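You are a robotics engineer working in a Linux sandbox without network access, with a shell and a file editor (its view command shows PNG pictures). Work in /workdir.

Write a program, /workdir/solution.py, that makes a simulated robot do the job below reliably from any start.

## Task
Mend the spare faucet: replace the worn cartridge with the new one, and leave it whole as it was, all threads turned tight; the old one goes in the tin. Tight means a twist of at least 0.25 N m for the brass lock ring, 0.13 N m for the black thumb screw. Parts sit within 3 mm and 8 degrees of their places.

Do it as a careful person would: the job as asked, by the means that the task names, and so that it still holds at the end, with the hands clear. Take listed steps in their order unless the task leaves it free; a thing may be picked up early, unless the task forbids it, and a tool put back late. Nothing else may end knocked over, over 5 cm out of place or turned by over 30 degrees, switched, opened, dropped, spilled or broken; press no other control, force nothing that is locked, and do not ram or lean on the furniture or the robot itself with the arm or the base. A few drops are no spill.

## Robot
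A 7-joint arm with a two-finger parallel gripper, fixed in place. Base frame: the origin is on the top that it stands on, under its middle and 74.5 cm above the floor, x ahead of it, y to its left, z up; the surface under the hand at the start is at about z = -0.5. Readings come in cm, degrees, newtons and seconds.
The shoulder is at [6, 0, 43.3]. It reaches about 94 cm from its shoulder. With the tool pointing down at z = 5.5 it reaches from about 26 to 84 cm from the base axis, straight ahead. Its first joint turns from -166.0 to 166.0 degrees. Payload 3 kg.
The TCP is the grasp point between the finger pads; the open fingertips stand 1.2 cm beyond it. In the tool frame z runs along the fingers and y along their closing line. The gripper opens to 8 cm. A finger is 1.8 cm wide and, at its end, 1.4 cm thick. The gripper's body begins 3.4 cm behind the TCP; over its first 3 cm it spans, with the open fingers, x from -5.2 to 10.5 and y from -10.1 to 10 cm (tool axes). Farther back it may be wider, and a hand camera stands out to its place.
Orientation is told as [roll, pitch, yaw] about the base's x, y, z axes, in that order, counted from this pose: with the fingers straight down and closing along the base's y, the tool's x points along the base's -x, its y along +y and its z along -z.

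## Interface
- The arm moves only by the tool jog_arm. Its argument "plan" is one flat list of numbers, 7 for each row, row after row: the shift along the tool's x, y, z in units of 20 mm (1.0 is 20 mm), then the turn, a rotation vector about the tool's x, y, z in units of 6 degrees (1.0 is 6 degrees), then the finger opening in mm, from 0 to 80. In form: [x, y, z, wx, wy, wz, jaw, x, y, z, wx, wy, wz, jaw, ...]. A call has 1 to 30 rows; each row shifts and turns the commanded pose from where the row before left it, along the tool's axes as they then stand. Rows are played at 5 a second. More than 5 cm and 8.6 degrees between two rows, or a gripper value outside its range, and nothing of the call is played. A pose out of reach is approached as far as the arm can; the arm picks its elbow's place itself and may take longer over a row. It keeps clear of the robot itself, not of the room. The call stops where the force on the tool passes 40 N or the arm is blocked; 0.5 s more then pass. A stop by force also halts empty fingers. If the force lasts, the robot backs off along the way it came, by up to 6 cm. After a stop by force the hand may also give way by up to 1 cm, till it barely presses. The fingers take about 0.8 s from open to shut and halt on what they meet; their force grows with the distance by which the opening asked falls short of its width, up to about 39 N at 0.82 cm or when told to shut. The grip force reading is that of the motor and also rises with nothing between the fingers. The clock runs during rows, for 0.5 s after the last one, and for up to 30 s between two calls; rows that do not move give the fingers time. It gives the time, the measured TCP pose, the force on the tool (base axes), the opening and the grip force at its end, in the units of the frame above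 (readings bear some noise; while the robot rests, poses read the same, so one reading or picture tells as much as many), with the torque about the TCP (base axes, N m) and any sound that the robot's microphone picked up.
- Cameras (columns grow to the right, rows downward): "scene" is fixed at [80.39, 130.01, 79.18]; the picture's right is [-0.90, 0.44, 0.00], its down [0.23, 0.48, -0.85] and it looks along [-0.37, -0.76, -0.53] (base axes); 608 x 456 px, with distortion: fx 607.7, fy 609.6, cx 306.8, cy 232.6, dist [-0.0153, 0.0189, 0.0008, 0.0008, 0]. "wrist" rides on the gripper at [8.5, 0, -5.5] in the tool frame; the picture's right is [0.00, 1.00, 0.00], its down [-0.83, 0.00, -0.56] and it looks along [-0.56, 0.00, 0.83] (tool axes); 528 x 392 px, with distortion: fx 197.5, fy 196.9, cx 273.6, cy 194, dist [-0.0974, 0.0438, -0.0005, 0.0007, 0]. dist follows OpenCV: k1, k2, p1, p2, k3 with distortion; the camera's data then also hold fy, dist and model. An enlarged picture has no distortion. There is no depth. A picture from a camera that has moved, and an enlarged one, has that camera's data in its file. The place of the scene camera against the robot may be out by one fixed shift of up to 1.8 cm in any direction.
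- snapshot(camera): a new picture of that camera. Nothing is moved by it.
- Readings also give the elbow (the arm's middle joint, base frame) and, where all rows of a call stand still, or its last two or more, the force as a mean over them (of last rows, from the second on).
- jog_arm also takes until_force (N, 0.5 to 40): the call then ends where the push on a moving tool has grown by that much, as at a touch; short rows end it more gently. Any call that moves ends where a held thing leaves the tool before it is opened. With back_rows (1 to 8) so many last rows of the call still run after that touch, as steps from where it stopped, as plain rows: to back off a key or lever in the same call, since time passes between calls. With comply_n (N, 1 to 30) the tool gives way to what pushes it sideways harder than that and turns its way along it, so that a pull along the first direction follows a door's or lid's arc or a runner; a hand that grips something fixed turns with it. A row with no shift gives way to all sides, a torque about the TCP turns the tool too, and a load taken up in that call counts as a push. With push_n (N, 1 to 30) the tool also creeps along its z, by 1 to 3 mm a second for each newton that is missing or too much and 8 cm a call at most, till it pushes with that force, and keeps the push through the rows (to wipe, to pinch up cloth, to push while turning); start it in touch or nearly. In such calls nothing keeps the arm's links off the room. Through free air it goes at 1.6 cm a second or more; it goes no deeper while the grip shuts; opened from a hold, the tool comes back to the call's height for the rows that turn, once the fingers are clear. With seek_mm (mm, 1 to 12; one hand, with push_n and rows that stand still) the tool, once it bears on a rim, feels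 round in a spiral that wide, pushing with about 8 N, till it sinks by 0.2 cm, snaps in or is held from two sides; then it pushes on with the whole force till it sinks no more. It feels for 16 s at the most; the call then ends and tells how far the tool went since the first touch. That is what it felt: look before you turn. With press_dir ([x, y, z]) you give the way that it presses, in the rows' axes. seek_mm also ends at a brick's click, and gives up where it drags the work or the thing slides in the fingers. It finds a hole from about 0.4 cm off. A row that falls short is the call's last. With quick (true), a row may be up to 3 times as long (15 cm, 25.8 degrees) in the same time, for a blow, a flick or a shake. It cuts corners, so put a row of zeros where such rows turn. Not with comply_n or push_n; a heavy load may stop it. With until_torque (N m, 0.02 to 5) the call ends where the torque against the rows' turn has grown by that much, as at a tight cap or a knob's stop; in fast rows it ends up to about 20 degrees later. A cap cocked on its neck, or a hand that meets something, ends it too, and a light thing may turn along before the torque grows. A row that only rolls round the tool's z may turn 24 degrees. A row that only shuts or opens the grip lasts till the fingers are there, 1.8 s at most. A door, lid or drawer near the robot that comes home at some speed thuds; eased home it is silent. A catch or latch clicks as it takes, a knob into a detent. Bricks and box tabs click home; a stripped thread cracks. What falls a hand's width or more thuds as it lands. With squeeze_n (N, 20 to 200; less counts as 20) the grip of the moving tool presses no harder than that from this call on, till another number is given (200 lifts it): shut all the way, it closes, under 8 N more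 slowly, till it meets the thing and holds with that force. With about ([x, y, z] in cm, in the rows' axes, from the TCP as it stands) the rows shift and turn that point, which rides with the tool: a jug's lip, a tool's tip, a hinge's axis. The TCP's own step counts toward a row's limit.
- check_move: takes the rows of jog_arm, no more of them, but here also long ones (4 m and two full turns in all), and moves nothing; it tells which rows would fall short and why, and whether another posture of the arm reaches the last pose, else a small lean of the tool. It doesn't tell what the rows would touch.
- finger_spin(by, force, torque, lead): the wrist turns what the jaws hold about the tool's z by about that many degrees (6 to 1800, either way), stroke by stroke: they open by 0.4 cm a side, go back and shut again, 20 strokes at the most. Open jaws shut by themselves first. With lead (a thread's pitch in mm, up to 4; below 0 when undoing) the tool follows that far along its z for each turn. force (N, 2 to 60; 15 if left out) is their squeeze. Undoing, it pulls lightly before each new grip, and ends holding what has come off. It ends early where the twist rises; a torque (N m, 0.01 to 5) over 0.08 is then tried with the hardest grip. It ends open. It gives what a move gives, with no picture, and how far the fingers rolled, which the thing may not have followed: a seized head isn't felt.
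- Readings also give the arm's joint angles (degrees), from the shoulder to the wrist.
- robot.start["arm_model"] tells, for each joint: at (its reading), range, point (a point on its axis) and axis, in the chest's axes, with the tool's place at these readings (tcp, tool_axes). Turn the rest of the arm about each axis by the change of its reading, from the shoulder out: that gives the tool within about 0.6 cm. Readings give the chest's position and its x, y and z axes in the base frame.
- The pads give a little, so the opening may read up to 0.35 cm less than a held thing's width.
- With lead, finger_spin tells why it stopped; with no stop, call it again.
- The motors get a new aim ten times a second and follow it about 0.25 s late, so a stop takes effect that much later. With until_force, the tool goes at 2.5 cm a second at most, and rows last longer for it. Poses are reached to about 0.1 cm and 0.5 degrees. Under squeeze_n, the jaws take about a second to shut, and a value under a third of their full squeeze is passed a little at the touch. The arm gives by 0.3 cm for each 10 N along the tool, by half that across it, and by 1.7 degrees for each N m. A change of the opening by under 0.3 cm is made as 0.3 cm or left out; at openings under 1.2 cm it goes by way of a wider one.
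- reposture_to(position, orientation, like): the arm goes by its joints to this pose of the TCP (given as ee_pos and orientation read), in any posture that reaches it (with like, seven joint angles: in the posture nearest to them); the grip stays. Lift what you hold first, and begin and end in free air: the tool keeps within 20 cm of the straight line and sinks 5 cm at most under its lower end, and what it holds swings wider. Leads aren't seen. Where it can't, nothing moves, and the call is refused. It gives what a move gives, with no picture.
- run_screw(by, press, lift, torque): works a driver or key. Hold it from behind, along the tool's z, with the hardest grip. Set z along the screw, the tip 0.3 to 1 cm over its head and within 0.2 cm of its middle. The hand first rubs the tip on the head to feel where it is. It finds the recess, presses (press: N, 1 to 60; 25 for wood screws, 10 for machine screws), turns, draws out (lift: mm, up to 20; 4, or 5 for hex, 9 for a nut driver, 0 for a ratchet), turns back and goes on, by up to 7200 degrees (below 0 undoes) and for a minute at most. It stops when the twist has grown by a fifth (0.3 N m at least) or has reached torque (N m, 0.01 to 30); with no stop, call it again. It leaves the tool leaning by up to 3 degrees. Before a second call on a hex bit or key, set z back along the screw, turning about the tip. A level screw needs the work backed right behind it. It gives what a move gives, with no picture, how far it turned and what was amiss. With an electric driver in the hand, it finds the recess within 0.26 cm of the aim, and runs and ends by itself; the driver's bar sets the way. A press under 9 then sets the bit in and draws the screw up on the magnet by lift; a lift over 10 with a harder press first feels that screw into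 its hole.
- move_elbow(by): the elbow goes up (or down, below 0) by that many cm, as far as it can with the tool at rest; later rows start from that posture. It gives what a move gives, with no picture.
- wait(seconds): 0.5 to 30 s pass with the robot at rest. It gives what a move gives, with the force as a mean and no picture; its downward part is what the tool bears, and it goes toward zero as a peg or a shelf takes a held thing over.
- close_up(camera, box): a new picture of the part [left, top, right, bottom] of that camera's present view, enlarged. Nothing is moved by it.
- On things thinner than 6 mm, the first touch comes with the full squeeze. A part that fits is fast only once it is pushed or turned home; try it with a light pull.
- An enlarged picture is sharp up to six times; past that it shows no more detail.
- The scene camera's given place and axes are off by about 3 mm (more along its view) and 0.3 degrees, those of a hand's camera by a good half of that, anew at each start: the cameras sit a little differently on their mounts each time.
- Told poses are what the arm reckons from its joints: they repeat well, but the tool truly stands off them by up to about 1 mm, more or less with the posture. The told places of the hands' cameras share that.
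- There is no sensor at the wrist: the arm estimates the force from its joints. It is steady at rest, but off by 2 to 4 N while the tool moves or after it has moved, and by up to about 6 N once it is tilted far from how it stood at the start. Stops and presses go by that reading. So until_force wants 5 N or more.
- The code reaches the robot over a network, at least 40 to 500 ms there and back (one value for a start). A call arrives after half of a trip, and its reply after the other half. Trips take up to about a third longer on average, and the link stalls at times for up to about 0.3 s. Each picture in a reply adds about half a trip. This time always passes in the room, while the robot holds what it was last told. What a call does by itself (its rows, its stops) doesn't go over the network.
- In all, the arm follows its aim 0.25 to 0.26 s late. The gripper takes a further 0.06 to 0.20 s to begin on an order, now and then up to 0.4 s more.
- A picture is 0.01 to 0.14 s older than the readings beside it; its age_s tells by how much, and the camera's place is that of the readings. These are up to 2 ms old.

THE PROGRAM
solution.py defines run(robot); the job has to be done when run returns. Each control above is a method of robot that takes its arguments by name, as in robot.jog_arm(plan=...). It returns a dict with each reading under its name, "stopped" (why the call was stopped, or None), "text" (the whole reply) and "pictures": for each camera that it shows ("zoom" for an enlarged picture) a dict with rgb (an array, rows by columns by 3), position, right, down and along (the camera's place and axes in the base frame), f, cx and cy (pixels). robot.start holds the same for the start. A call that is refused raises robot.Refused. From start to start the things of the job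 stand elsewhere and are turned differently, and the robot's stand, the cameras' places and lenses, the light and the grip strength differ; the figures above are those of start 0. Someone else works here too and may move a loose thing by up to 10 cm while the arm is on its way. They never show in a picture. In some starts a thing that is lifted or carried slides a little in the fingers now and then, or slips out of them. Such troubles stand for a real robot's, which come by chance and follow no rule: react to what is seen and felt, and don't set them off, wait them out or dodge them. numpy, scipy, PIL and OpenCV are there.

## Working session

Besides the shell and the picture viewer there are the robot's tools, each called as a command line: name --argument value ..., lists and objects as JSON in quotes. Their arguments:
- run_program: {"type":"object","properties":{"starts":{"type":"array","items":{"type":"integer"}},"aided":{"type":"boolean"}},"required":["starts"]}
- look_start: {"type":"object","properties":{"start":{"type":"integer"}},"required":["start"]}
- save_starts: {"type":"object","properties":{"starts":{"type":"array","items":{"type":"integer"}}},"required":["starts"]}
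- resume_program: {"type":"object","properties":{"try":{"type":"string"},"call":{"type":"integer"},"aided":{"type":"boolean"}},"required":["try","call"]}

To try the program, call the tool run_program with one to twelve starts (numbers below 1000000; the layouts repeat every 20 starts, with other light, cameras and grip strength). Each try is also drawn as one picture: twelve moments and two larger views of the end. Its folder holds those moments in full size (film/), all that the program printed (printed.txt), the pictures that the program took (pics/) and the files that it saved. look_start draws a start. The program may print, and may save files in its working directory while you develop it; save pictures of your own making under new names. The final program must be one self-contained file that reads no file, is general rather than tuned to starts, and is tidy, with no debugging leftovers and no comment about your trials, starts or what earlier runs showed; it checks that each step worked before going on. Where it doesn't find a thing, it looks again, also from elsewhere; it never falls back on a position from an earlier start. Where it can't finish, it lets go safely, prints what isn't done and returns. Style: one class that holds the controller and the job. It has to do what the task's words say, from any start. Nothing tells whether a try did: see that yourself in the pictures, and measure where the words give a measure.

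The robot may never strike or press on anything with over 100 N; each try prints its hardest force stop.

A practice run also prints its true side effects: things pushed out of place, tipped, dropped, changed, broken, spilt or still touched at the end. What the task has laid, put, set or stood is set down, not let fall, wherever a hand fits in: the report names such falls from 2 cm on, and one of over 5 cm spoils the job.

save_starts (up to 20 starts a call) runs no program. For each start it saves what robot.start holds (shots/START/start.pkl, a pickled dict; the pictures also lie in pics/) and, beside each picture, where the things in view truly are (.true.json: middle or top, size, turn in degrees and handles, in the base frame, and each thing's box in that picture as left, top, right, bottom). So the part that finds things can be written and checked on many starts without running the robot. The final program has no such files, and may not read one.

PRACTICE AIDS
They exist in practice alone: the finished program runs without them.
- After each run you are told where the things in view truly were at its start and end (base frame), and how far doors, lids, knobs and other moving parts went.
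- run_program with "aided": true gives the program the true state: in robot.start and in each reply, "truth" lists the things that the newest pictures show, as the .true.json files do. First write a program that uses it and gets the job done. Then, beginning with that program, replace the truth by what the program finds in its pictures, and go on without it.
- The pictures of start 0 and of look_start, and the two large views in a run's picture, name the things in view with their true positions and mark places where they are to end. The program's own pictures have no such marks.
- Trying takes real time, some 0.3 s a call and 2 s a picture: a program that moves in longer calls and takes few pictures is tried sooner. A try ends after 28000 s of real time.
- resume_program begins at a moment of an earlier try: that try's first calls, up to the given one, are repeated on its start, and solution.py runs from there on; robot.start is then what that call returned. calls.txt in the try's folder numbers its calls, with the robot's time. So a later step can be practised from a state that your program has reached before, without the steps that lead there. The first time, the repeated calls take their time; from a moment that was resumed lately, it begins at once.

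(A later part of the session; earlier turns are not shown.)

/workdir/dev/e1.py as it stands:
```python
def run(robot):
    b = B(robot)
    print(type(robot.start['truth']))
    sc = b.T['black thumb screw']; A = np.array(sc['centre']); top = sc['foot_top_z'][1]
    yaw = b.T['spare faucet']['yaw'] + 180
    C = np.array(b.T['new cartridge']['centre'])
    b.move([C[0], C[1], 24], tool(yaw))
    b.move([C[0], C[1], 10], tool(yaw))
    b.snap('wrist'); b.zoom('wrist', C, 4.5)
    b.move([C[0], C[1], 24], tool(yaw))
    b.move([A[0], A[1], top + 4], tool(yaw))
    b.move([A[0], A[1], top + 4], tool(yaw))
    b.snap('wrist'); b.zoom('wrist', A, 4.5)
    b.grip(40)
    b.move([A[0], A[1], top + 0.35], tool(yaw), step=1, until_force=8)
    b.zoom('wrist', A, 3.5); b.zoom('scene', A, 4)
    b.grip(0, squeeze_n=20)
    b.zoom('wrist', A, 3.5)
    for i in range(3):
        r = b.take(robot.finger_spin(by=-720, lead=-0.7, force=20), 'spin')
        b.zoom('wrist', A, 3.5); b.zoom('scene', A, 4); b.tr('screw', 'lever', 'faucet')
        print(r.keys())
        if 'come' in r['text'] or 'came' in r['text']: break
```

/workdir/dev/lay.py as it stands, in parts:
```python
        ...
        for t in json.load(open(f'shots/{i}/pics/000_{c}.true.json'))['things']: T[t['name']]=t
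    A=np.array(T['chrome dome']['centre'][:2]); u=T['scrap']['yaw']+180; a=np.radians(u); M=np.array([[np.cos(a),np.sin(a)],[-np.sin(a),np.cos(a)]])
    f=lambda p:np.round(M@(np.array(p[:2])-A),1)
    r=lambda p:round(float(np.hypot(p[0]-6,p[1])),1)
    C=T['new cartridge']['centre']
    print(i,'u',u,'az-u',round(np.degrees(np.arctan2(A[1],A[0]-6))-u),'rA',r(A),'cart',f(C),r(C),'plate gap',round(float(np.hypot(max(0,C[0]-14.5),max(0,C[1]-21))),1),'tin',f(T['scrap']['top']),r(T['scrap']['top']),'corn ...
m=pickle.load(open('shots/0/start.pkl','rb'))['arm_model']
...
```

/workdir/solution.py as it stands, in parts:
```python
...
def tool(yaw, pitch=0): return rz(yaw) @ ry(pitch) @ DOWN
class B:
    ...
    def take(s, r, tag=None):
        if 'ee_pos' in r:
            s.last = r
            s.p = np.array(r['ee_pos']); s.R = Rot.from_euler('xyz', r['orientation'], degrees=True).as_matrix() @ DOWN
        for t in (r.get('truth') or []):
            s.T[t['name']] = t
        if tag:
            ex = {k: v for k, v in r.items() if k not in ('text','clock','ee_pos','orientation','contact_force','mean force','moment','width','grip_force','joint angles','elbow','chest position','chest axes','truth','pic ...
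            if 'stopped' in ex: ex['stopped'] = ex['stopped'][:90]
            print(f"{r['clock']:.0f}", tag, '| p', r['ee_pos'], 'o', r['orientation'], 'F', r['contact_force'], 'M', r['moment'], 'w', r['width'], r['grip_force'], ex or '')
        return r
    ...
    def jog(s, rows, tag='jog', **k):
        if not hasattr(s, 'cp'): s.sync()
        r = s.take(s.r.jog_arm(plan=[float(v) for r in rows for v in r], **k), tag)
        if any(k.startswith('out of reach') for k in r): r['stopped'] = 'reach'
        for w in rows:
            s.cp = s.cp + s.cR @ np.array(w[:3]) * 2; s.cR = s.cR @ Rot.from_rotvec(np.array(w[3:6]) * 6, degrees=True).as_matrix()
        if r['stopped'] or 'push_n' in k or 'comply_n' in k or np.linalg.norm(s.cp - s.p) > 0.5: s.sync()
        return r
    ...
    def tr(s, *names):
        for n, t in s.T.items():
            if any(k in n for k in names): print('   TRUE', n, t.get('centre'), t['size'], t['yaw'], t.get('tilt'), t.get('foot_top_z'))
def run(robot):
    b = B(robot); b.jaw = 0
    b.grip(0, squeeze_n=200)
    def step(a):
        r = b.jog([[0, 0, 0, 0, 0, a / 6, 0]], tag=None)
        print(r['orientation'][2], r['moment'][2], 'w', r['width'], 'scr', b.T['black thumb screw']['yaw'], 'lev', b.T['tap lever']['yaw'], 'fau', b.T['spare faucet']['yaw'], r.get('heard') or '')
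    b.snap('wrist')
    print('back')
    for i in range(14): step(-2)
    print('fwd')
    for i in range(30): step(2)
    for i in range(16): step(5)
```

```bash
cd /workdir; cat > dev/v1.py <<'E'
import numpy as np, cv2, pickle
from scipy.spatial.transform import Rotation as Rot

UP = np.array([0.0, 0.0, 1.0])
def shift(x=0.0, y=0.0, z=0.0):
    T = np.eye(4); T[:3, 3] = x, y, z; return T
def turn(x=0.0, y=0.0, z=0.0):
    T = np.eye(4); T[:3, :3] = Rot.from_rotvec([x, y, z], degrees=True).as_matrix(); return T
inv = np.linalg.inv
FINGERS_DOWN = turn(y=180)
def apply(T, P): return P @ np.swapaxes(T[..., :3, :3], -1, -2) + T[..., None, :3, 3]
def wrap(a, period=360.0): return (a + period / 2) % period - period / 2
def heading(T): return np.degrees(np.arctan2(T[1, 0] - T[0, 1], T[0, 0] + T[1, 1]))
def rotvec(T): return Rot.from_matrix(T[:3, :3]).as_rotvec(degrees=True)
def rod(z0, z1, r0, r1=None, bore=0.0): return ('rod', np.array([z0, z1, r0, r1 or r0, bore]))
def box(x0, x1, y0, y1, z0, z1): return ('box', np.array([x0, x1, y0, y1, z0, z1], float))
CART = [rod(0.25, 4.1, 1.65), rod(4.1, 5.35, 1.15), box(-.48, .48, -.48, .48, 5.35, 7.1)]
SHAPES = {
    'body': [box(-5.3, 5.4, -5.8, 5.8, 0, 0.8), rod(0.8, 8.88, 2.6), rod(8.88, 10.0, 1.95), box(2, 11.55, -1.3, 1.3, 4.0, 7.2)],
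    'worn': CART, 'new': CART,
    'ring': [rod(0, 1.72, 2.25, bore=1.25)],
    'dome': [rod(0, 1.8, 2.6), rod(1.8, 2.8, 2.6, 1.6)],
    'lever': [rod(0, 2.0, 1.83), box(1.5, 8.35, -1, 1, 1.3, 2.7)],
    'screw': [rod(0, 1.3, 0.2), rod(1.3, 2.4, 1.03)],
    'tin': [box(-4.8, 4.8, -6, 6, 0, 2.8)],
}
SEAT = {'worn': 6.2, 'new': 6.2, 'ring': 9.05, 'dome': 8.88, 'lever': 11.85, 'screw': 12.5}
TIPS = {'worn': 5.5, 'new': 5.5, 'ring': 0.33, 'dome': 0.5, 'lever': 0.45, 'screw': 1.5}
STAND = [box(-21, 14.7, -14.7, 21.2, -2, 10.2), box(-10, 15, -10, 10, 10, 52)]
SHOULDER = np.array([6.0, 0.0, 43.3])

def distance(shape, P):
    best = np.full(P.shape[:-1], np.inf)
    for kind, d in shape:
        if kind == 'box':
            gaps = np.maximum(d[0::2] - P, P - d[1::2])
        else:
            rho, z = np.hypot(P[..., 0], P[..., 1]), P[..., 2]
            side = rho - np.interp(z, d[:2], d[2:4])
            if d[4]: side = np.maximum(side, d[4] - rho)
            gaps = np.stack([side, np.maximum(d[0] - z, z - d[1])], -1)
        best = np.minimum(best, np.linalg.norm(np.maximum(gaps, 0), axis=-1) + np.minimum(gaps.max(-1), 0))
    return best
def skin(shape, step=1.6):
    out = []
    for kind, d in shape:
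        if kind == 'box':
            g = np.stack(np.meshgrid(*[np.linspace(a, b, int((b - a) / step) + 2) for a, b in d.reshape(3, 2)]), -1).reshape(-1, 3)
            out.append(g[distance([(kind, d)], g) > -1e-6])
        else:
            a = np.linspace(0, 2 * np.pi, 12, endpoint=False)
            out += [np.c_[r * np.cos(a), r * np.sin(a), z + 0 * a] for z, r in zip(d[:2], d[2:4])]
    return np.vstack(out)
def hand_shape(width):
    w = width / 2
    return [box(-5.2, 4, -10.2, 10.2, -11, -3.4), box(4, 11, -2.8, 2.8, -10, -3.4),
            box(-.9, .9, w, w + 1.4, -1, 1.2), box(-.9, .9, -w - 1.4, -w, -1, 1.2),
            box(-1, 1, w + .6, w + 3, -3.4, -1), box(-1, 1, -w - 3, -w - .6, -3.4, -1)]
def mid_yaw(T): return np.degrees(np.arctan2(T[1, 3], T[0, 3] - SHOULDER[0])) + 45
def wrist_turn(T): return wrap(heading(T @ FINGERS_DOWN) - mid_yaw(T))
def between(A, B, step, angle):
    ya, yb = (mid_yaw(T) + wrist_turn(T) for T in (A, B))
    la, lb = turn(z=-ya) @ A, turn(z=-yb) @ B
    lean = rotvec(inv(la) @ lb); way = B[:3, 3] - A[:3, 3]
    n = max(1, int(np.ceil(max(np.linalg.norm(way) / step, (np.linalg.norm(lean) + abs(yb - ya)) / angle))))
    out = []
    for f in np.arange(1, n + 1) / n:
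        T = turn(z=ya + f * (yb - ya)) @ la @ turn(*(f * lean)); T[:3, 3] = A[:3, 3] + f * way; out.append(T)
    return out
def stretch(T):
    flange = T[:3, 3] - 20.7 * T[:3, 2] - SHOULDER
    along = flange @ T[:3, 2]
    return np.hypot(np.linalg.norm(flange - along * T[:3, 2]) - 8.8, along)
class Trouble(Exception): pass

class Job:
    def __init__(self, robot):
        self.robot = robot; self.T = {}; self.pics = []; self.cams = {}
        self.held = None; self.at = {}
        self.read(robot.start); self.aim = self.tool.copy(); self.jaw = 80.0
        self.cams = dict(robot.start['pictures'])
        c = self.cams['wrist']; C = np.eye(4); C[:3] = np.c_[c['right'], c['down'], c['along'], c['position']]
        self.mount = inv(self.tool) @ C
    def read(self, reply):
        if 'ee_pos' in reply:
            self.state = reply
            self.tool = np.eye(4); self.tool[:3, :3] = Rot.from_euler('xyz', reply['orientation'], degrees=True).as_matrix()
            self.tool = shift(*reply['ee_pos']) @ self.tool @ FINGERS_DOWN
        if reply.get('heard'): self.log('heard', reply['heard'])
        for t in reply.get('truth') or []:
            n = NAMES.get(t['name'])
            if not n: continue
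            c = np.array(t.get('centre', t.get('top'))); t['c'] = c; t['rel'] = apply(inv(self.tool), c[None])[0]
            o = self.T.get(n)
            carried = self.held == n or (n == 'screw' and self.held == 'lever')
            if o is not None:
                if carried and np.linalg.norm(o['rel'] - t['rel']) > 0.19: self.log('!! SLID', n, o['rel'].round(2), t['rel'].round(2), o['tilt'], t['tilt'], 'at', c, 'tool', self.tool[:3, 3])
                if not carried and np.linalg.norm(o['c'] - c) > 0.7: self.log('!! MOVED', n, o['c'], c, o['yaw'], t['yaw'], t.get('tilt'), 'tool', self.tool[:3, 3])
            self.T[n] = t
        return reply
    def log(self, *a): print(f"{self.state['clock']:.0f}", *a)
    def play(self, poses, **options):
        for i in range(0, len(poses), 30):
            chunk = poses[i:i + 30]; plan = []
            for A, B in zip([self.aim] + chunk, chunk):
                D = inv(A) @ B
                plan += [*(D[:3, 3] / 2), *(rotvec(D) / 6), self.jaw]
            reply = self.read(self.robot.jog_arm(plan=[round(float(v), 5) for v in plan], **options))
            short = 'out of reach' in reply['text']
            if reply['stopped'] or short:
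                if "row's line" in reply['text']:
                    way = chunk[-1][:3, 3] - self.aim[:3, 3]
                    f = (self.tool[:3, 3] - self.aim[:3, 3]) @ way / max(way @ way, 1e-9)
                    self.aim = shift(*(f * way)) @ self.aim
                else:
                    self.log('!! STOP', reply['stopped'], [v for k, v in reply.items() if k.startswith('out of')])
                    self.aim = self.tool.copy()
                return False
            self.aim = chunk[-1]
        return True
    def go(self, goal, speed=10.0, **options):
        return self.play(between(self.aim, goal, speed / 5, 8.0), **options)
    def rise(self, dz, speed=2.0, force=None):
        return self.go(shift(z=dz) @ self.aim, speed, **({'until_force': force} if force else {}))
    def fingers(self, width, squeeze=None):
        self.jaw = float(np.clip(width * 10, 0, 80))
        self.play([self.aim], **({'squeeze_n': squeeze} if squeeze else {}))
        return self.state['width']
    def shape(self, name): return [(k, d * self.scale) for k, d in SHAPES[name]]
    def clearance(self, poses, width=None, ignore=()):
        P = skin(hand_shape(self.state['width'] if width is None else width))
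        if self.held: P = np.vstack([P, apply(self.in_hand, skin(self.shape(self.held)))])
        P = apply(np.array(poses), P)
        gap = distance(STAND, P)
        B = apply(inv(self.board), P)
        gap = np.minimum(gap, (B[..., 0] + 9.5) * 0.91 + B[..., 2] * 0.41)
        for name, T in self.at.items():
            if name != self.held and name not in ignore:
                gap = np.minimum(gap, distance(self.shape(name), apply(inv(T), P)))
        return gap.min(-1)
    def reachable(self, stops):
        poses = [self.aim]
        for T in stops: poses += between(poses[-1], T, 30, 60)
        plan = []
        for A, B in zip(poses, poses[1:]):
            D = inv(A) @ B; plan += [*(D[:3, 3] / 2), *(rotvec(D) / 6), self.jaw]
        r = self.robot.check_move(plan=[float(v) for v in plan])
        if 'fall short' in r['text']: self.log('check', r['text'][:200])
        return 'fall short' not in r['text']
    def route(self, goal, then=()):
        ends = self.clearance([self.aim, goal]); tried = 0
        low = max(self.aim[2, 3], goal[2, 3])
        for height in [low, *np.arange(np.ceil(low) + 1, 30, 2.0)]:
            stops = []
            for T in (self.aim, goal):
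                T = shift(z=height - T[2, 3]) @ T
                out = T[:2, 3] - SHOULDER[:2]; r = np.linalg.norm(out)
                stops.append(shift(*(out / r * (np.clip(r, np.interp(height, [7, 12, 17], [25, 29, 31]), 78) - r))) @ T)
            stops.append(goal)
            legs = [self.clearance(between(A, B, 1.5, 8)).min() for A, B in zip([self.aim] + stops, stops)]
            if legs[1] < min(2.0, *ends) - 0.2 or legs[0] < min(1.0, ends[0] - 0.2) or legs[2] < min(1.0, ends[1] - 0.2): continue
            if self.reachable(stops + list(then)): return stops
            tried += 1
            if tried > 1: break
    def follow(self, stops):
        poses = [self.aim]
        for T in stops:
            if not np.allclose(T, poses[-1], atol=1e-3): poses += between(poses[-1], T, 2.5, 8.0) + [T]
        if not self.play(poses[1:]): raise Trouble('stopped on the way')
        D = inv(self.aim) @ self.tool
        self.aim = self.aim @ shift(*(0.2 * D[:3, 3])) @ turn(*(0.2 * rotvec(D)))
    def travel(self, goal):
        stops = self.route(goal)
        if not stops: raise Trouble('no route')
        self.follow(stops)
    # ---- perception stand-ins
    def picture(self, tag, P=None, rad=4.0, camera='wrist'):
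        c = self.cams[camera]; H, W = c['rgb'].shape[:2]
        if P is None:
            pic = self.read(self.robot.snapshot(camera=camera))['pictures'][camera]
        else:
            C = self.tool @ self.mount
            if camera == 'scene': C = np.eye(4); C[:3] = np.c_[c['right'], c['down'], c['along'], c['position']]
            q = apply(inv(C), np.array([P]))[0]; x, y = q[:2] / q[2]; r2 = x * x + y * y; g = 1 + c['dist'][0] * r2 + c['dist'][1] * r2 * r2
            u, v = c['f'] * x * g + c['cx'], c['fy'] * y * g + c['cy']; h = rad * c['f'] / q[2]; w = h * W / H
            b = np.clip([u - w, v - h, u + w, v + h], 0, [W, H, W, H])
            if b[2] - b[0] < 10 or b[3] - b[1] < 10: return
            pic = self.read(self.robot.close_up(camera=camera, box=[int(round(a)) for a in b]))['pictures']['zoom']
        d = dict(pic); d['rgb'] = cv2.imencode('.png', pic['rgb'])[1]
        self.pics.append(dict(tag=tag, pic=d, camera=camera, tool=self.tool.copy(), truth=pickle.loads(pickle.dumps(self.T)), at={k: v.copy() for k, v in self.at.items()}, held=self.held, in_hand=self.held and self.in_hand.copy(), width=self.state['width']))
    def true_pose(self, n):
        t = self.T[n]; T = shift(*t['c'][:2], self.floor) @ turn(z=t['yaw'] - 90)
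        return T @ shift({'body': -3.13, 'lever': -3.27}.get(n, 0) * self.scale)
    def seat(self, name): return self.at['body'] @ shift(z=SEAT[name] * self.scale)
    def survey(self):
        self.scale = (self.T['dome']['foot_top_z'][1] - self.T['new']['foot_top_z'][0]) / 11.68
        self.floor = self.T['new']['foot_top_z'][0]
        self.at['body'] = self.true_pose('dome'); self.board = self.at['body'].copy(); self.felt = []
        for n in ('worn', 'ring', 'dome', 'lever', 'screw'): self.at[n] = self.seat(n)
        for n in ('new', 'tin'): self.at[n] = self.true_pose(n)
        B = self.board
        self.follow([B @ shift(6, 0, 33) @ turn(z=-90) @ FINGERS_DOWN]); self.picture('over'); self.picture('over', camera='scene')
        for yaw in (-180, -120, -60, 0, 50):
            self.travel(B @ shift(z=20) @ turn(z=yaw) @ FINGERS_DOWN); self.picture('body', B[:3, 3] + 5 * UP, 8.5)
        self.picture('top', B[:3, 3] + 13 * UP, 4)
    def check_body(self):
        T = self.true_pose('body')
        if np.linalg.norm(T[:2, 3] - self.at['body'][:2, 3]) > 0.3:
            self.log('!! body moved'); D = T @ inv(self.at['body']); self.felt = []
            for n in self.at:
                if n != 'body' and np.linalg.norm(self.at[n][:2, 3] - self.at['body'][:2, 3]) < 1: self.at[n] = D @ self.at[n]
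            self.at['body'] = T
            return True
    def grasp_pose(self, name, yaw, lean=0.0):
        return shift(z=TIPS[name] * self.scale + 0.9 * abs(np.sin(np.radians(lean))) + 1.2 * np.cos(np.radians(lean))) @ turn(z=yaw) @ turn(y=lean) @ FINGERS_DOWN
    def width_of(self, name): return {'screw': 2.05, 'lever': 3.66, 'dome': 5.2, 'ring': 4.5, 'worn': 0.96, 'new': 0.96}[name] * self.scale
    def approach(self, name):
        T = self.at[name]; opening = min(8, self.width_of(name) + 2)
        yaws = {'lever': (0, 180), 'worn': range(0, 360, 90), 'new': range(0, 360, 90)}.get(name, range(0, 360, 20))
        options = [(lean, T @ self.grasp_pose(name, yaw, lean)) for yaw in yaws for lean in (0, 12, -12, 25, -25)]
        gaps = self.clearance([G for _, G in options], opening, ignore=[n for n in self.at if np.linalg.norm(self.at[n][:2, 3] - T[:2, 3]) < 1])
        cost = [abs(lean) / 5 + (wrist_turn(G) / 70) ** 2 + 3 * max(0, 2 - gap) for (lean, G), gap in zip(options, gaps)]
        self.fingers(opening)
        for i in np.argsort(cost):
            G = options[i][1]
            if gaps[i] < 0.5 or abs(wrist_turn(G)) > 150: continue
            for up in (4.0, 2.5):
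                stops = self.route(shift(z=up + (1.5 if name in ('ring', 'dome') else 0)) @ G, [G])
                if stops:
                    self.log('approach', name, 'lean', options[i][0], 'wrist', round(wrist_turn(G)), 'gap', gaps[i].round(1), 'up', up)
                    self.follow(stops); return G
        raise Trouble('cannot reach ' + name)
    def close_on(self, name, G, squeeze=200):
        if not self.go(G, 2.5, until_force=8): raise Trouble('blocked above ' + name)
        w = self.fingers(0, squeeze)
        self.log('grip', name, w, self.state['grip_force'], self.state['contact_force'], 'err', (inv(G) @ self.tool)[:3, 3].round(2))
        if abs(w - self.width_of(name)) > 0.3: raise Trouble('bad grip')
    def take(self, name):
        for _ in range(3):
            G = self.approach(name); self.picture('before ' + name, self.at[name][:3, 3] + UP * (1.4 if name not in ('new', 'worn') else 4.5), 4.0 if name != 'lever' else 6)
            if self.at[name][2, 3] > self.floor + 3:
                if not self.check_body(): break
            else:
                T = self.true_pose(name)
                if self.T[name]['tilt'] > 5: raise Trouble('tilted')
                if np.linalg.norm(T[:2, 3] - self.at[name][:2, 3]) < 0.25: break
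                self.at[name] = T
        self.close_on(name, G)
        self.hold(name)
    def hold(self, name):
        self.held = name; self.in_hand = inv(self.tool) @ self.at[name]; self.in_hand[1, 3] = 0
        self.picture('gripped ' + name, self.at[name][:3, 3] + UP * (1.4 if name not in ('new', 'worn') else 4.5), 4)
    def pull_off(self, name):
        if name == 'lever':
            self.at.pop('screw')
            ok = self.rise(0.8, 0.5, 14); self.log('lever lift', ok, self.state['contact_force'])
            if not ok: raise Trouble('lever stuck')
        top = self.floor + (10.0 if name == 'worn' else 13.3) * self.scale + 1.2
        if name == 'worn':
            self.rise(1.5, 1.5, 35); self.log('worn pull', self.state['contact_force'], self.T['body']['foot_top_z'])
        if not self.rise(top - (self.aim @ self.in_hand)[2, 3], 1.5, 35): raise Trouble('stuck ' + name)
    def set_down(self, name, spots, floor):
        options = [S @ inv(self.in_hand) for S in spots]
        keep = [i for i, G in enumerate(options) if abs(wrist_turn(G)) < 100 and 33 < np.linalg.norm(G[:2, 3] - SHOULDER[:2]) < (77.5 if name == 'worn' else 68)]
        spots = [spots[i] for i in keep]; options = [options[i] for i in keep]
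        gaps = self.clearance(options, min(8, self.width_of(name) + 2), ignore=['tin'] if name == 'worn' else [])
        home = self.at['tin' if name == 'worn' else 'body']
        cost = [(wrist_turn(G) / 90) ** 2 + 2 * max(0, 4 - gap) + np.linalg.norm(S[:2, 3] - home[:2, 3]) / (1 if name == 'worn' else 6) for S, G, gap in zip(spots, options, gaps)]
        for i in np.argsort(cost)[:8]:
            stops = self.route(shift(z=3.5 if name == 'worn' else 1.5) @ options[i], [shift(z=-0.5) @ options[i]])
            if stops: break
        else: raise Trouble('nowhere to put ' + name)
        self.log('park', name, (inv(self.board) @ spots[i])[:2, 3].round(1), 'gap', gaps[i].round(1), 'wrist', round(wrist_turn(options[i])))
        self.follow(stops)
        self.picture('carried ' + name, (self.tool @ self.in_hand)[:3, 3] + UP * (1.4 if name != 'worn' else 2), 4 if name != 'worn' else 8)
        if name == 'worn' and np.linalg.norm(self.true_pose('tin')[:2, 3] - self.at['tin'][:2, 3]) > 0.5:
            self.at['tin'] = self.true_pose('tin'); return self.bin()
        self.go(shift(z=0.6) @ options[i], 2.5, until_force=6)
        if self.rise(-1.5, 0.8, 6): raise Trouble('no floor')
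        self.at[name] = self.tool @ self.in_hand; self.held = None
        self.log('set down', name, (self.at[name][2, 3] - self.floor).round(2))
        self.fingers(self.width_of(name) + 2); self.rise(5, 8)
        self.picture('placed ' + name, self.at[name][:3, 3] + UP * 1.4, 6 if name in ('lever', 'worn') else 4)
    def park(self, name):
        spots = [self.board @ shift(x, y) @ turn(z=a) for x in np.arange(-4, 15.1, 2.7) for y in np.arange(-24, 24.1, 3) for a in range(0, 360, 30) if abs(y) > 8]
        if name == 'lever': spots = [S for S in spots if -6 < (inv(self.board) @ S @ shift(8))[0, 3] < 17]
        self.set_down(name, spots, self.floor)
    def bin(self):
        self.set_down('worn', [self.at['tin'] @ shift(x, y, 0.4) @ turn(z=a) for x in (-1, 0, 1) for y in (-2.3, -1, 0, 1, 2.3) for a in range(0, 360, 30)], self.floor)
    def axis_pose(self, z, wrist):
        T = shift(*self.at['body'][:2, 3], z)
        return T @ turn(z=mid_yaw(T) + wrist) @ FINGERS_DOWN
    def feel(self):
        n = self.tool[:2, 1]; self.felt.append((n, n @ self.tool[:2, 3]))
        A = np.array([f[0] for f in self.felt]); b = np.array([f[1] for f in self.felt]); c = self.at['body'][:2, 3]
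        d = np.linalg.solve(A.T @ A + 0.5 * np.eye(2), A.T @ (b - A @ c))
        for k in self.at:
            if k != 'body' and np.linalg.norm(self.at[k][:2, 3] - c) < 1: self.at[k] = shift(*d) @ self.at[k]
        self.at['body'] = shift(*d) @ self.at['body']
        return round(float(b[-1] - A[-1] @ c), 2)
    def roll(self, angle, rate=15, **options):
        n = int(np.ceil(abs(angle) / rate))
        return self.play([self.aim @ turn(z=angle * (i + 1) / n) for i in range(n)], **options)
    def undo(self, name, pitch):
        z = (self.seat(name) @ self.grasp_pose(name, 0))[2, 3] + 0.05
        self.fingers(self.width_of(name) + 1.6)
        for _ in range(3):
            self.travel(self.axis_pose(z + 5, -110)); self.picture('before undo ' + name, self.seat(name)[:3, 3] + UP, 4)
            if not self.check_body(): break
        for k in range(14):
            self.close_on(name, self.axis_pose(z, -110), 200 if k == 0 else 20); e0 = self.feel()
            if k == 0: self.roll(-30, 5); self.roll(-60); self.feel(); self.roll(-130)
            else: self.roll(-220)
            e1 = self.feel(); z0 = self.tool[2, 3]; F = self.state['contact_force']
            z += pitch * 220 / 360
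            off = self.rise(0.6, 0.5, 7)
            self.log('stroke', k, e0, e1, F, 'rose', round(self.tool[2, 3] - z0, 2), off, self.T[name]['foot_top_z'], self.T[name]['yaw'], self.state['joint angles'])
            if off: break
            self.fingers(self.width_of(name) + 1.6); self.roll(220, 22)
        else: raise Trouble('does not come off')
        self.at[name] = self.seat(name) @ shift(z=self.tool[2, 3] - (self.seat(name) @ self.grasp_pose(name, 0))[2, 3])
        if name == 'screw':
            self.rise(-0.5, 1); self.fingers(self.width_of(name) + 1.6); self.rise(3, 8)
        else: self.hold(name)
    def fit(self, name):
        self.take(name); self.rise(1.5, 4)
        top = self.floor + (10.0 if name == 'new' else 13.3) * self.scale + 1.0
        for _ in range(3):
            S = self.seat(name)
            options = [S @ turn(z=a) @ inv(self.in_hand) for a in {'lever': [0], 'new': range(0, 360, 90)}.get(name, range(0, 360, 10))]
            G = min(options, key=lambda G: abs(wrist_turn(G) + 20))
            self.travel(shift(z=top - S[2, 3]) @ G)
            self.picture('above ' + name, S[:3, 3] * [1, 1, 0] + UP * (top + 0.5), 5.5)
            if not self.check_body(): break
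        self.go(shift(z=top - S[2, 3] - 0.3) @ G)
        self.go(shift(z=-0.6) @ G, 1.0, until_force=6)
        h = lambda: round(float(self.tool[2, 3] - G[2, 3]), 2)
        self.log('touch', name, h(), 'err', (inv(G) @ self.tool)[:2, 3].round(2), self.T[name]['foot_top_z'], self.T[name]['tilt'])
        if name in ('new', 'dome'):
            self.go(shift(z=-1.0) @ G, 0.8, until_force=28)
            self.log('pushed', name, h(), self.state['contact_force'], self.T[name]['foot_top_z'], 'want', S[2, 3].round(2))
        elif h() > 0.8: raise Trouble('not on')
        self.at[name] = S; self.held = None
        self.go(shift(z=self.tool[2, 3] - self.aim[2, 3]) @ self.aim)
        self.fingers(self.width_of(name) + 1.6); self.rise(5.5, 8)
        self.picture('fitted ' + name, S[:3, 3] + UP * (1.4 if name != 'new' else 5), 4)
    def tighten(self, name, pitch, turns):
        z = (self.seat(name) @ self.grasp_pose(name, 0))[2, 3]; lift = turns * pitch
        self.fingers(self.width_of(name) + 1.6); self.go(self.axis_pose(self.aim[2, 3], 110))
        for k in range(11):
            self.close_on(name, self.axis_pose(z + lift, 110), 20); self.feel()
            self.rise(-0.15); self.roll(200); lift = max(0, lift - pitch * 215 / 360)
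            self.fingers(0, 200); M = []
            for i in range(8):
                self.roll(2); M.append(self.state['moment'][2])
                if np.mean(M[-2:]) > 0.6: break
            self.log('tighten', k, M, round(np.mean(M), 2), self.T[name]['foot_top_z'], self.T[name]['yaw'], self.T['body']['yaw'])
            done = np.mean(M) > 0.2 if name == 'screw' else np.mean(M[-2:]) > 0.6
            if done and name == 'screw': self.roll(25, 5)
            self.fingers(self.width_of(name) + 1.6)
            if done: break
            self.go(self.axis_pose(z + lift + 0.1, wrist_turn(self.aim))); self.roll(wrist_turn(self.aim) - 110, 22)
        self.rise(5, 8); self.picture('tight ' + name, self.seat(name)[:3, 3] + UP, 4)
    def run(self):
        self.survey()
        self.undo('screw', 0.07)
        for n in ('lever', 'dome'): self.take(n); self.pull_off(n); self.park(n)
        self.undo('ring', 0.15); self.pull_off('ring'); self.park('ring')
        self.take('worn'); self.pull_off('worn'); self.bin()
        self.travel(self.board @ shift(6, 0, 28) @ turn(z=-90) @ FINGERS_DOWN); self.picture('over2'); self.picture('over2', camera='scene')
        self.fit('new'); self.fit('ring'); self.tighten('ring', 0.15, 3.2); self.fit('dome'); self.fit('lever'); self.tighten('screw', 0.07, 4.3)
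        self.log('DONE')
NAMES = {'new cartridge': 'new', 'worn cartridge': 'worn', 'tap lever': 'lever', 'chrome dome': 'dome', 'black thumb screw': 'screw', 'brass lock ring': 'ring', 'spare faucet': 'body', 'scrap': 'tin', 'tap parts board': 'board', 'tap leaflet': 'leaflet', 'tin': 'tinbox'}
def run(robot):
    j = Job(robot)
    try: j.run()
    except Trouble as e: j.log('TROUBLE', e); j.picture('trouble'); j.picture('trouble', camera='scene')
    finally: pickle.dump(j.pics, open('pics.pkl', 'wb'))
    print('\n' * 3 + ' ' * 2500)
E
cp dev/v1.py solution.py
```

```text
(no output)
```

run_program --starts '[0]' --aided true

```text
start 0: the program ran to its end; ended at 506 s after 338 calls; force stops 0; side effects: bt lever is still touched; picture: runs/017_start0/film.png
truly, at the start (base frame, cm): new cartridge middle [30.3, 18.6, 4.0], turned -57.0 degrees; tap lever middle [36.9, 33.5, 13.9], turned -138.0 degrees; chrome dome middle [39.1, 31.0, 10.9], turned -138.0 degrees; black thumb screw middle [39.1, 31.0, 14.4], turned -138.0 degrees; scrap top [48.4, 51.5, 0.9], turned -138.0 degrees; spare faucet middle [37.0, 33.3, 5.5], turned -138.0 degrees; tap parts board middle [35.6, 35.0, 0.0], turned -138.0 degrees; tin middle [48.4, 51.5, 1.8], turned -138.0 degrees
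truly, at the end (base frame, cm): new cartridge middle [39.1, 31.0, 10.4], turned 41.0 degrees; tap lever middle [36.9, 33.5, 15.3], turned -138.0 degrees; brass lock ring middle [39.1, 30.9, 10.5], turned -106.0 degrees; chrome dome middle [39.1, 30.9, 10.9], turned -162.0 degrees; black thumb screw middle [39.2, 30.9, 15.8], turned -179.0 degrees; worn cartridge middle [48.4, 51.7, 4.5], turned -168.0 degrees; scrap top [48.4, 51.6, 0.9], turned -138.0 degrees; spare faucet middle [37.0, 33.3, 5.5], turned -139.0 degrees; tap parts board middle [35.5, 35.0, 0.0], turned -138.0 degrees; tap leaflet middle [51.2, 8.4, 13.4], turned -136.0 degrees; tin middle [48.4, 51.6, 1.8], turned -138.0 degrees
```

```bash
cd /workdir; ls runs/017*; grep -v " grip \(screw\|ring\)" runs/017_start0/printed.txt | cut -c1-170
```

```text
calls.txt
film
film.png
pics
pics.pkl
printed.txt
solution.py
39 stroke 0 -0.03 0.02 [-0.1, -2.6, 3.1] rose 0.0 False [13.2, 15.7] 81.0 [-6.1, 25.5, 42.0, 142.4, -44.7, 24.4, -123.1]
50 stroke 1 0.0 0.0 [2.5, -1.4, 0.5] rose 0.0 False [13.3, 15.7] -59.0 [-6.3, 25.6, 42.3, 142.4, -44.7, 24.6, -123.5]
62 stroke 2 -0.02 0.01 [-1.7, -1.8, 1.2] rose 0.0 False [13.3, 15.8] 161.0 [-6.5, 25.5, 42.5, 142.5, -44.6, 24.6, -123.3]
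73 stroke 3 0.01 0.01 [0.6, 0.2, 0.3] rose 0.0 False [13.4, 15.8] 21.0 [-6.6, 25.4, 42.6, 142.6, -44.4, 24.6, -123.4]
84 stroke 4 -0.01 -0.03 [-0.6, -2.4, 3.6] rose 0.0 False [13.4, 15.9] -119.0 [-6.7, 25.4, 42.7, 142.5, -44.5, 24.6, -123.6]
95 stroke 5 0.0 0.01 [2.1, -1.4, 0.3] rose 0.0 False [13.5, 15.9] 100.0 [-6.9, 25.5, 43.0, 142.4, -44.4, 25.0, -123.8]
106 stroke 6 0.01 0.01 [-1.5, -1.9, 2.0] rose 0.0 False [13.5, 16.0] -39.0 [-7.1, 25.3, 43.2, 142.6, -43.9, 24.8, -124.2]
118 stroke 7 -0.03 0.01 [1.6, 2.2, 0.2] rose 0.59 True [14.2, 16.6] -179.0 [-7.8, 24.0, 44.2, 143.2, -42.9, 24.9, -124.5]
122 approach lever lean 0 wrist 44 gap 5.6 up 4.0
129 grip lever 3.69 38.7 [-1.0, 0.4, 1.2] err [-0.04 -0.02  0.  ]
131 !! SLID screw [-0.02 -0.01 -0.67] [-0.01 -0.04 -0.32] 0 3 at [39.1 31.  15.2] tool [39.08 30.96 14.88]
131 lever lift True [-0.6, 0.2, -1.4]
134 park lever [14.9 12. ] gap 3.3 wrist -70
142 set down lever 0.06
146 approach dome lean 0 wrist 4 gap 5.1 up 4.0
155 grip dome 5.2 38.8 [-0.1, 1.3, 0.6] err [-0.02  0.02 -0.02]
160 heard pop
160 park dome [14.9 -9. ] gap 1.7 wrist -71
168 set down dome -0.0
187 stroke 0 -0.03 -0.0 [2.1, -2.5, 3.2] rose 0.0 False [9.8, 11.5] 81.0 [-6.7, 36.5, 40.1, 137.9, -62.8, 25.6, -110.7]
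198 stroke 1 -0.0 -0.02 [1.3, 0.7, -1.6] rose 0.0 False [9.8, 11.6] -60.0 [-6.4, 36.2, 39.8, 137.9, -62.2, 25.5, -111.3]
210 stroke 2 -0.0 0.0 [-0.8, -0.5, 5.0] rose 0.0 False [9.9, 11.7] 161.0 [-6.3, 35.9, 39.7, 138.1, -61.7, 25.3, -111.5]
221 stroke 3 -0.01 0.0 [0.7, -0.5, 3.9] rose 0.0 False [10.0, 11.8] 21.0 [-6.2, 35.7, 39.7, 138.1, -61.1, 25.3, -112.1]
232 stroke 4 0.01 0.0 [1.6, 0.0, 1.0] rose 0.0 False [10.1, 11.9] -119.0 [-5.9, 35.4, 39.5, 138.3, -61.2, 25.0, -112.2]
244 stroke 5 0.01 -0.04 [0.3, 1.4, 0.9] rose 0.63 True [10.7, 12.5] 100.0 [-6.8, 34.3, 40.6, 138.9, -59.6, 25.3, -113.0]
247 park ring [4.1 9. ] gap 0.6 wrist -46
257 set down ring 0.05
262 approach worn lean 0 wrist 44 gap 5.4 up 4.0
270 grip worn 0.95 38.9 [-1.7, 0.4, -0.2] err [-0.08  0.01  0.01]
271 worn pull [-3.6, -1.6, -15.1] [0.3, 10.8]
274 park worn [  9.  -20.6] gap 7.8 wrist 7
282 set down worn 0.41
291 approach new lean 0 wrist -139 gap 1.9 up 4.0
300 grip new 0.95 39.3 [0.0, 1.5, 2.2] err [ 0.06 -0.06 -0.04]
309 touch new 3.26 err [-0.02 -0.02] [10.0, 17.3] 0
316 pushed new 0.02 [1.3, -2.0, 1.1] [6.8, 14.0] want 6.72
321 approach ring lean -12 wrist -53 gap 1.9 up 4.0
340 touch ring 0.5 err [-0.09 -0.05] [10.1, 11.9] 0
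364 tighten 0 [-0.03, 0.0, -0.04, -0.04, -0.06, -0.05, -0.03, 0.02] -0.03 [10.0, 11.8] 128.0 -138.0
384 tighten 1 [-0.02, 0.01, 0.01, 0.04, 0.0, -0.01, 0.03, 0.04] 0.01 [10.0, 11.7] -88.0 -138.0
403 tighten 2 [-0.12, -0.12, -0.1, -0.14, -0.12, -0.13, -0.03, -0.05] -0.1 [9.9, 11.6] 59.0 -138.0
422 tighten 3 [-0.04, -0.08, -0.1, 0.0, -0.02, 0.0, -0.06, -0.04] -0.04 [9.8, 11.5] -158.0 -138.0
441 tighten 4 [0.02, 0.06, -0.02, 0.0, 0.09, 0.01, 0.04, -0.02] 0.02 [9.7, 11.5] -12.0 -139.0
455 tighten 5 [0.53, 0.74] 0.64 [9.7, 11.4] -106.0 -139.0
459 approach dome lean 0 wrist -71 gap 1.7 up 4.0
468 grip dome 5.2 38.7 [0.9, -0.8, -0.5] err [-0.07 -0.04  0.02]
480 touch dome 1.74 err [-0.09 -0.02] [11.0, 14.4] 4
484 heard snap
484 pushed dome -0.13 [0.7, -1.3, 2.2] [9.5, 12.3] want 9.45
489 approach lever lean 0 wrist -70 gap 3.4 up 4.0
497 grip lever 3.69 39.0 [1.0, 2.1, -0.8] err [-0.11  0.07  0.06]
506 touch lever 1.4 err [-0.05 -0.03] [13.9, 16.7] 0
506 TROUBLE not on



                                                                                                                                                                          
```

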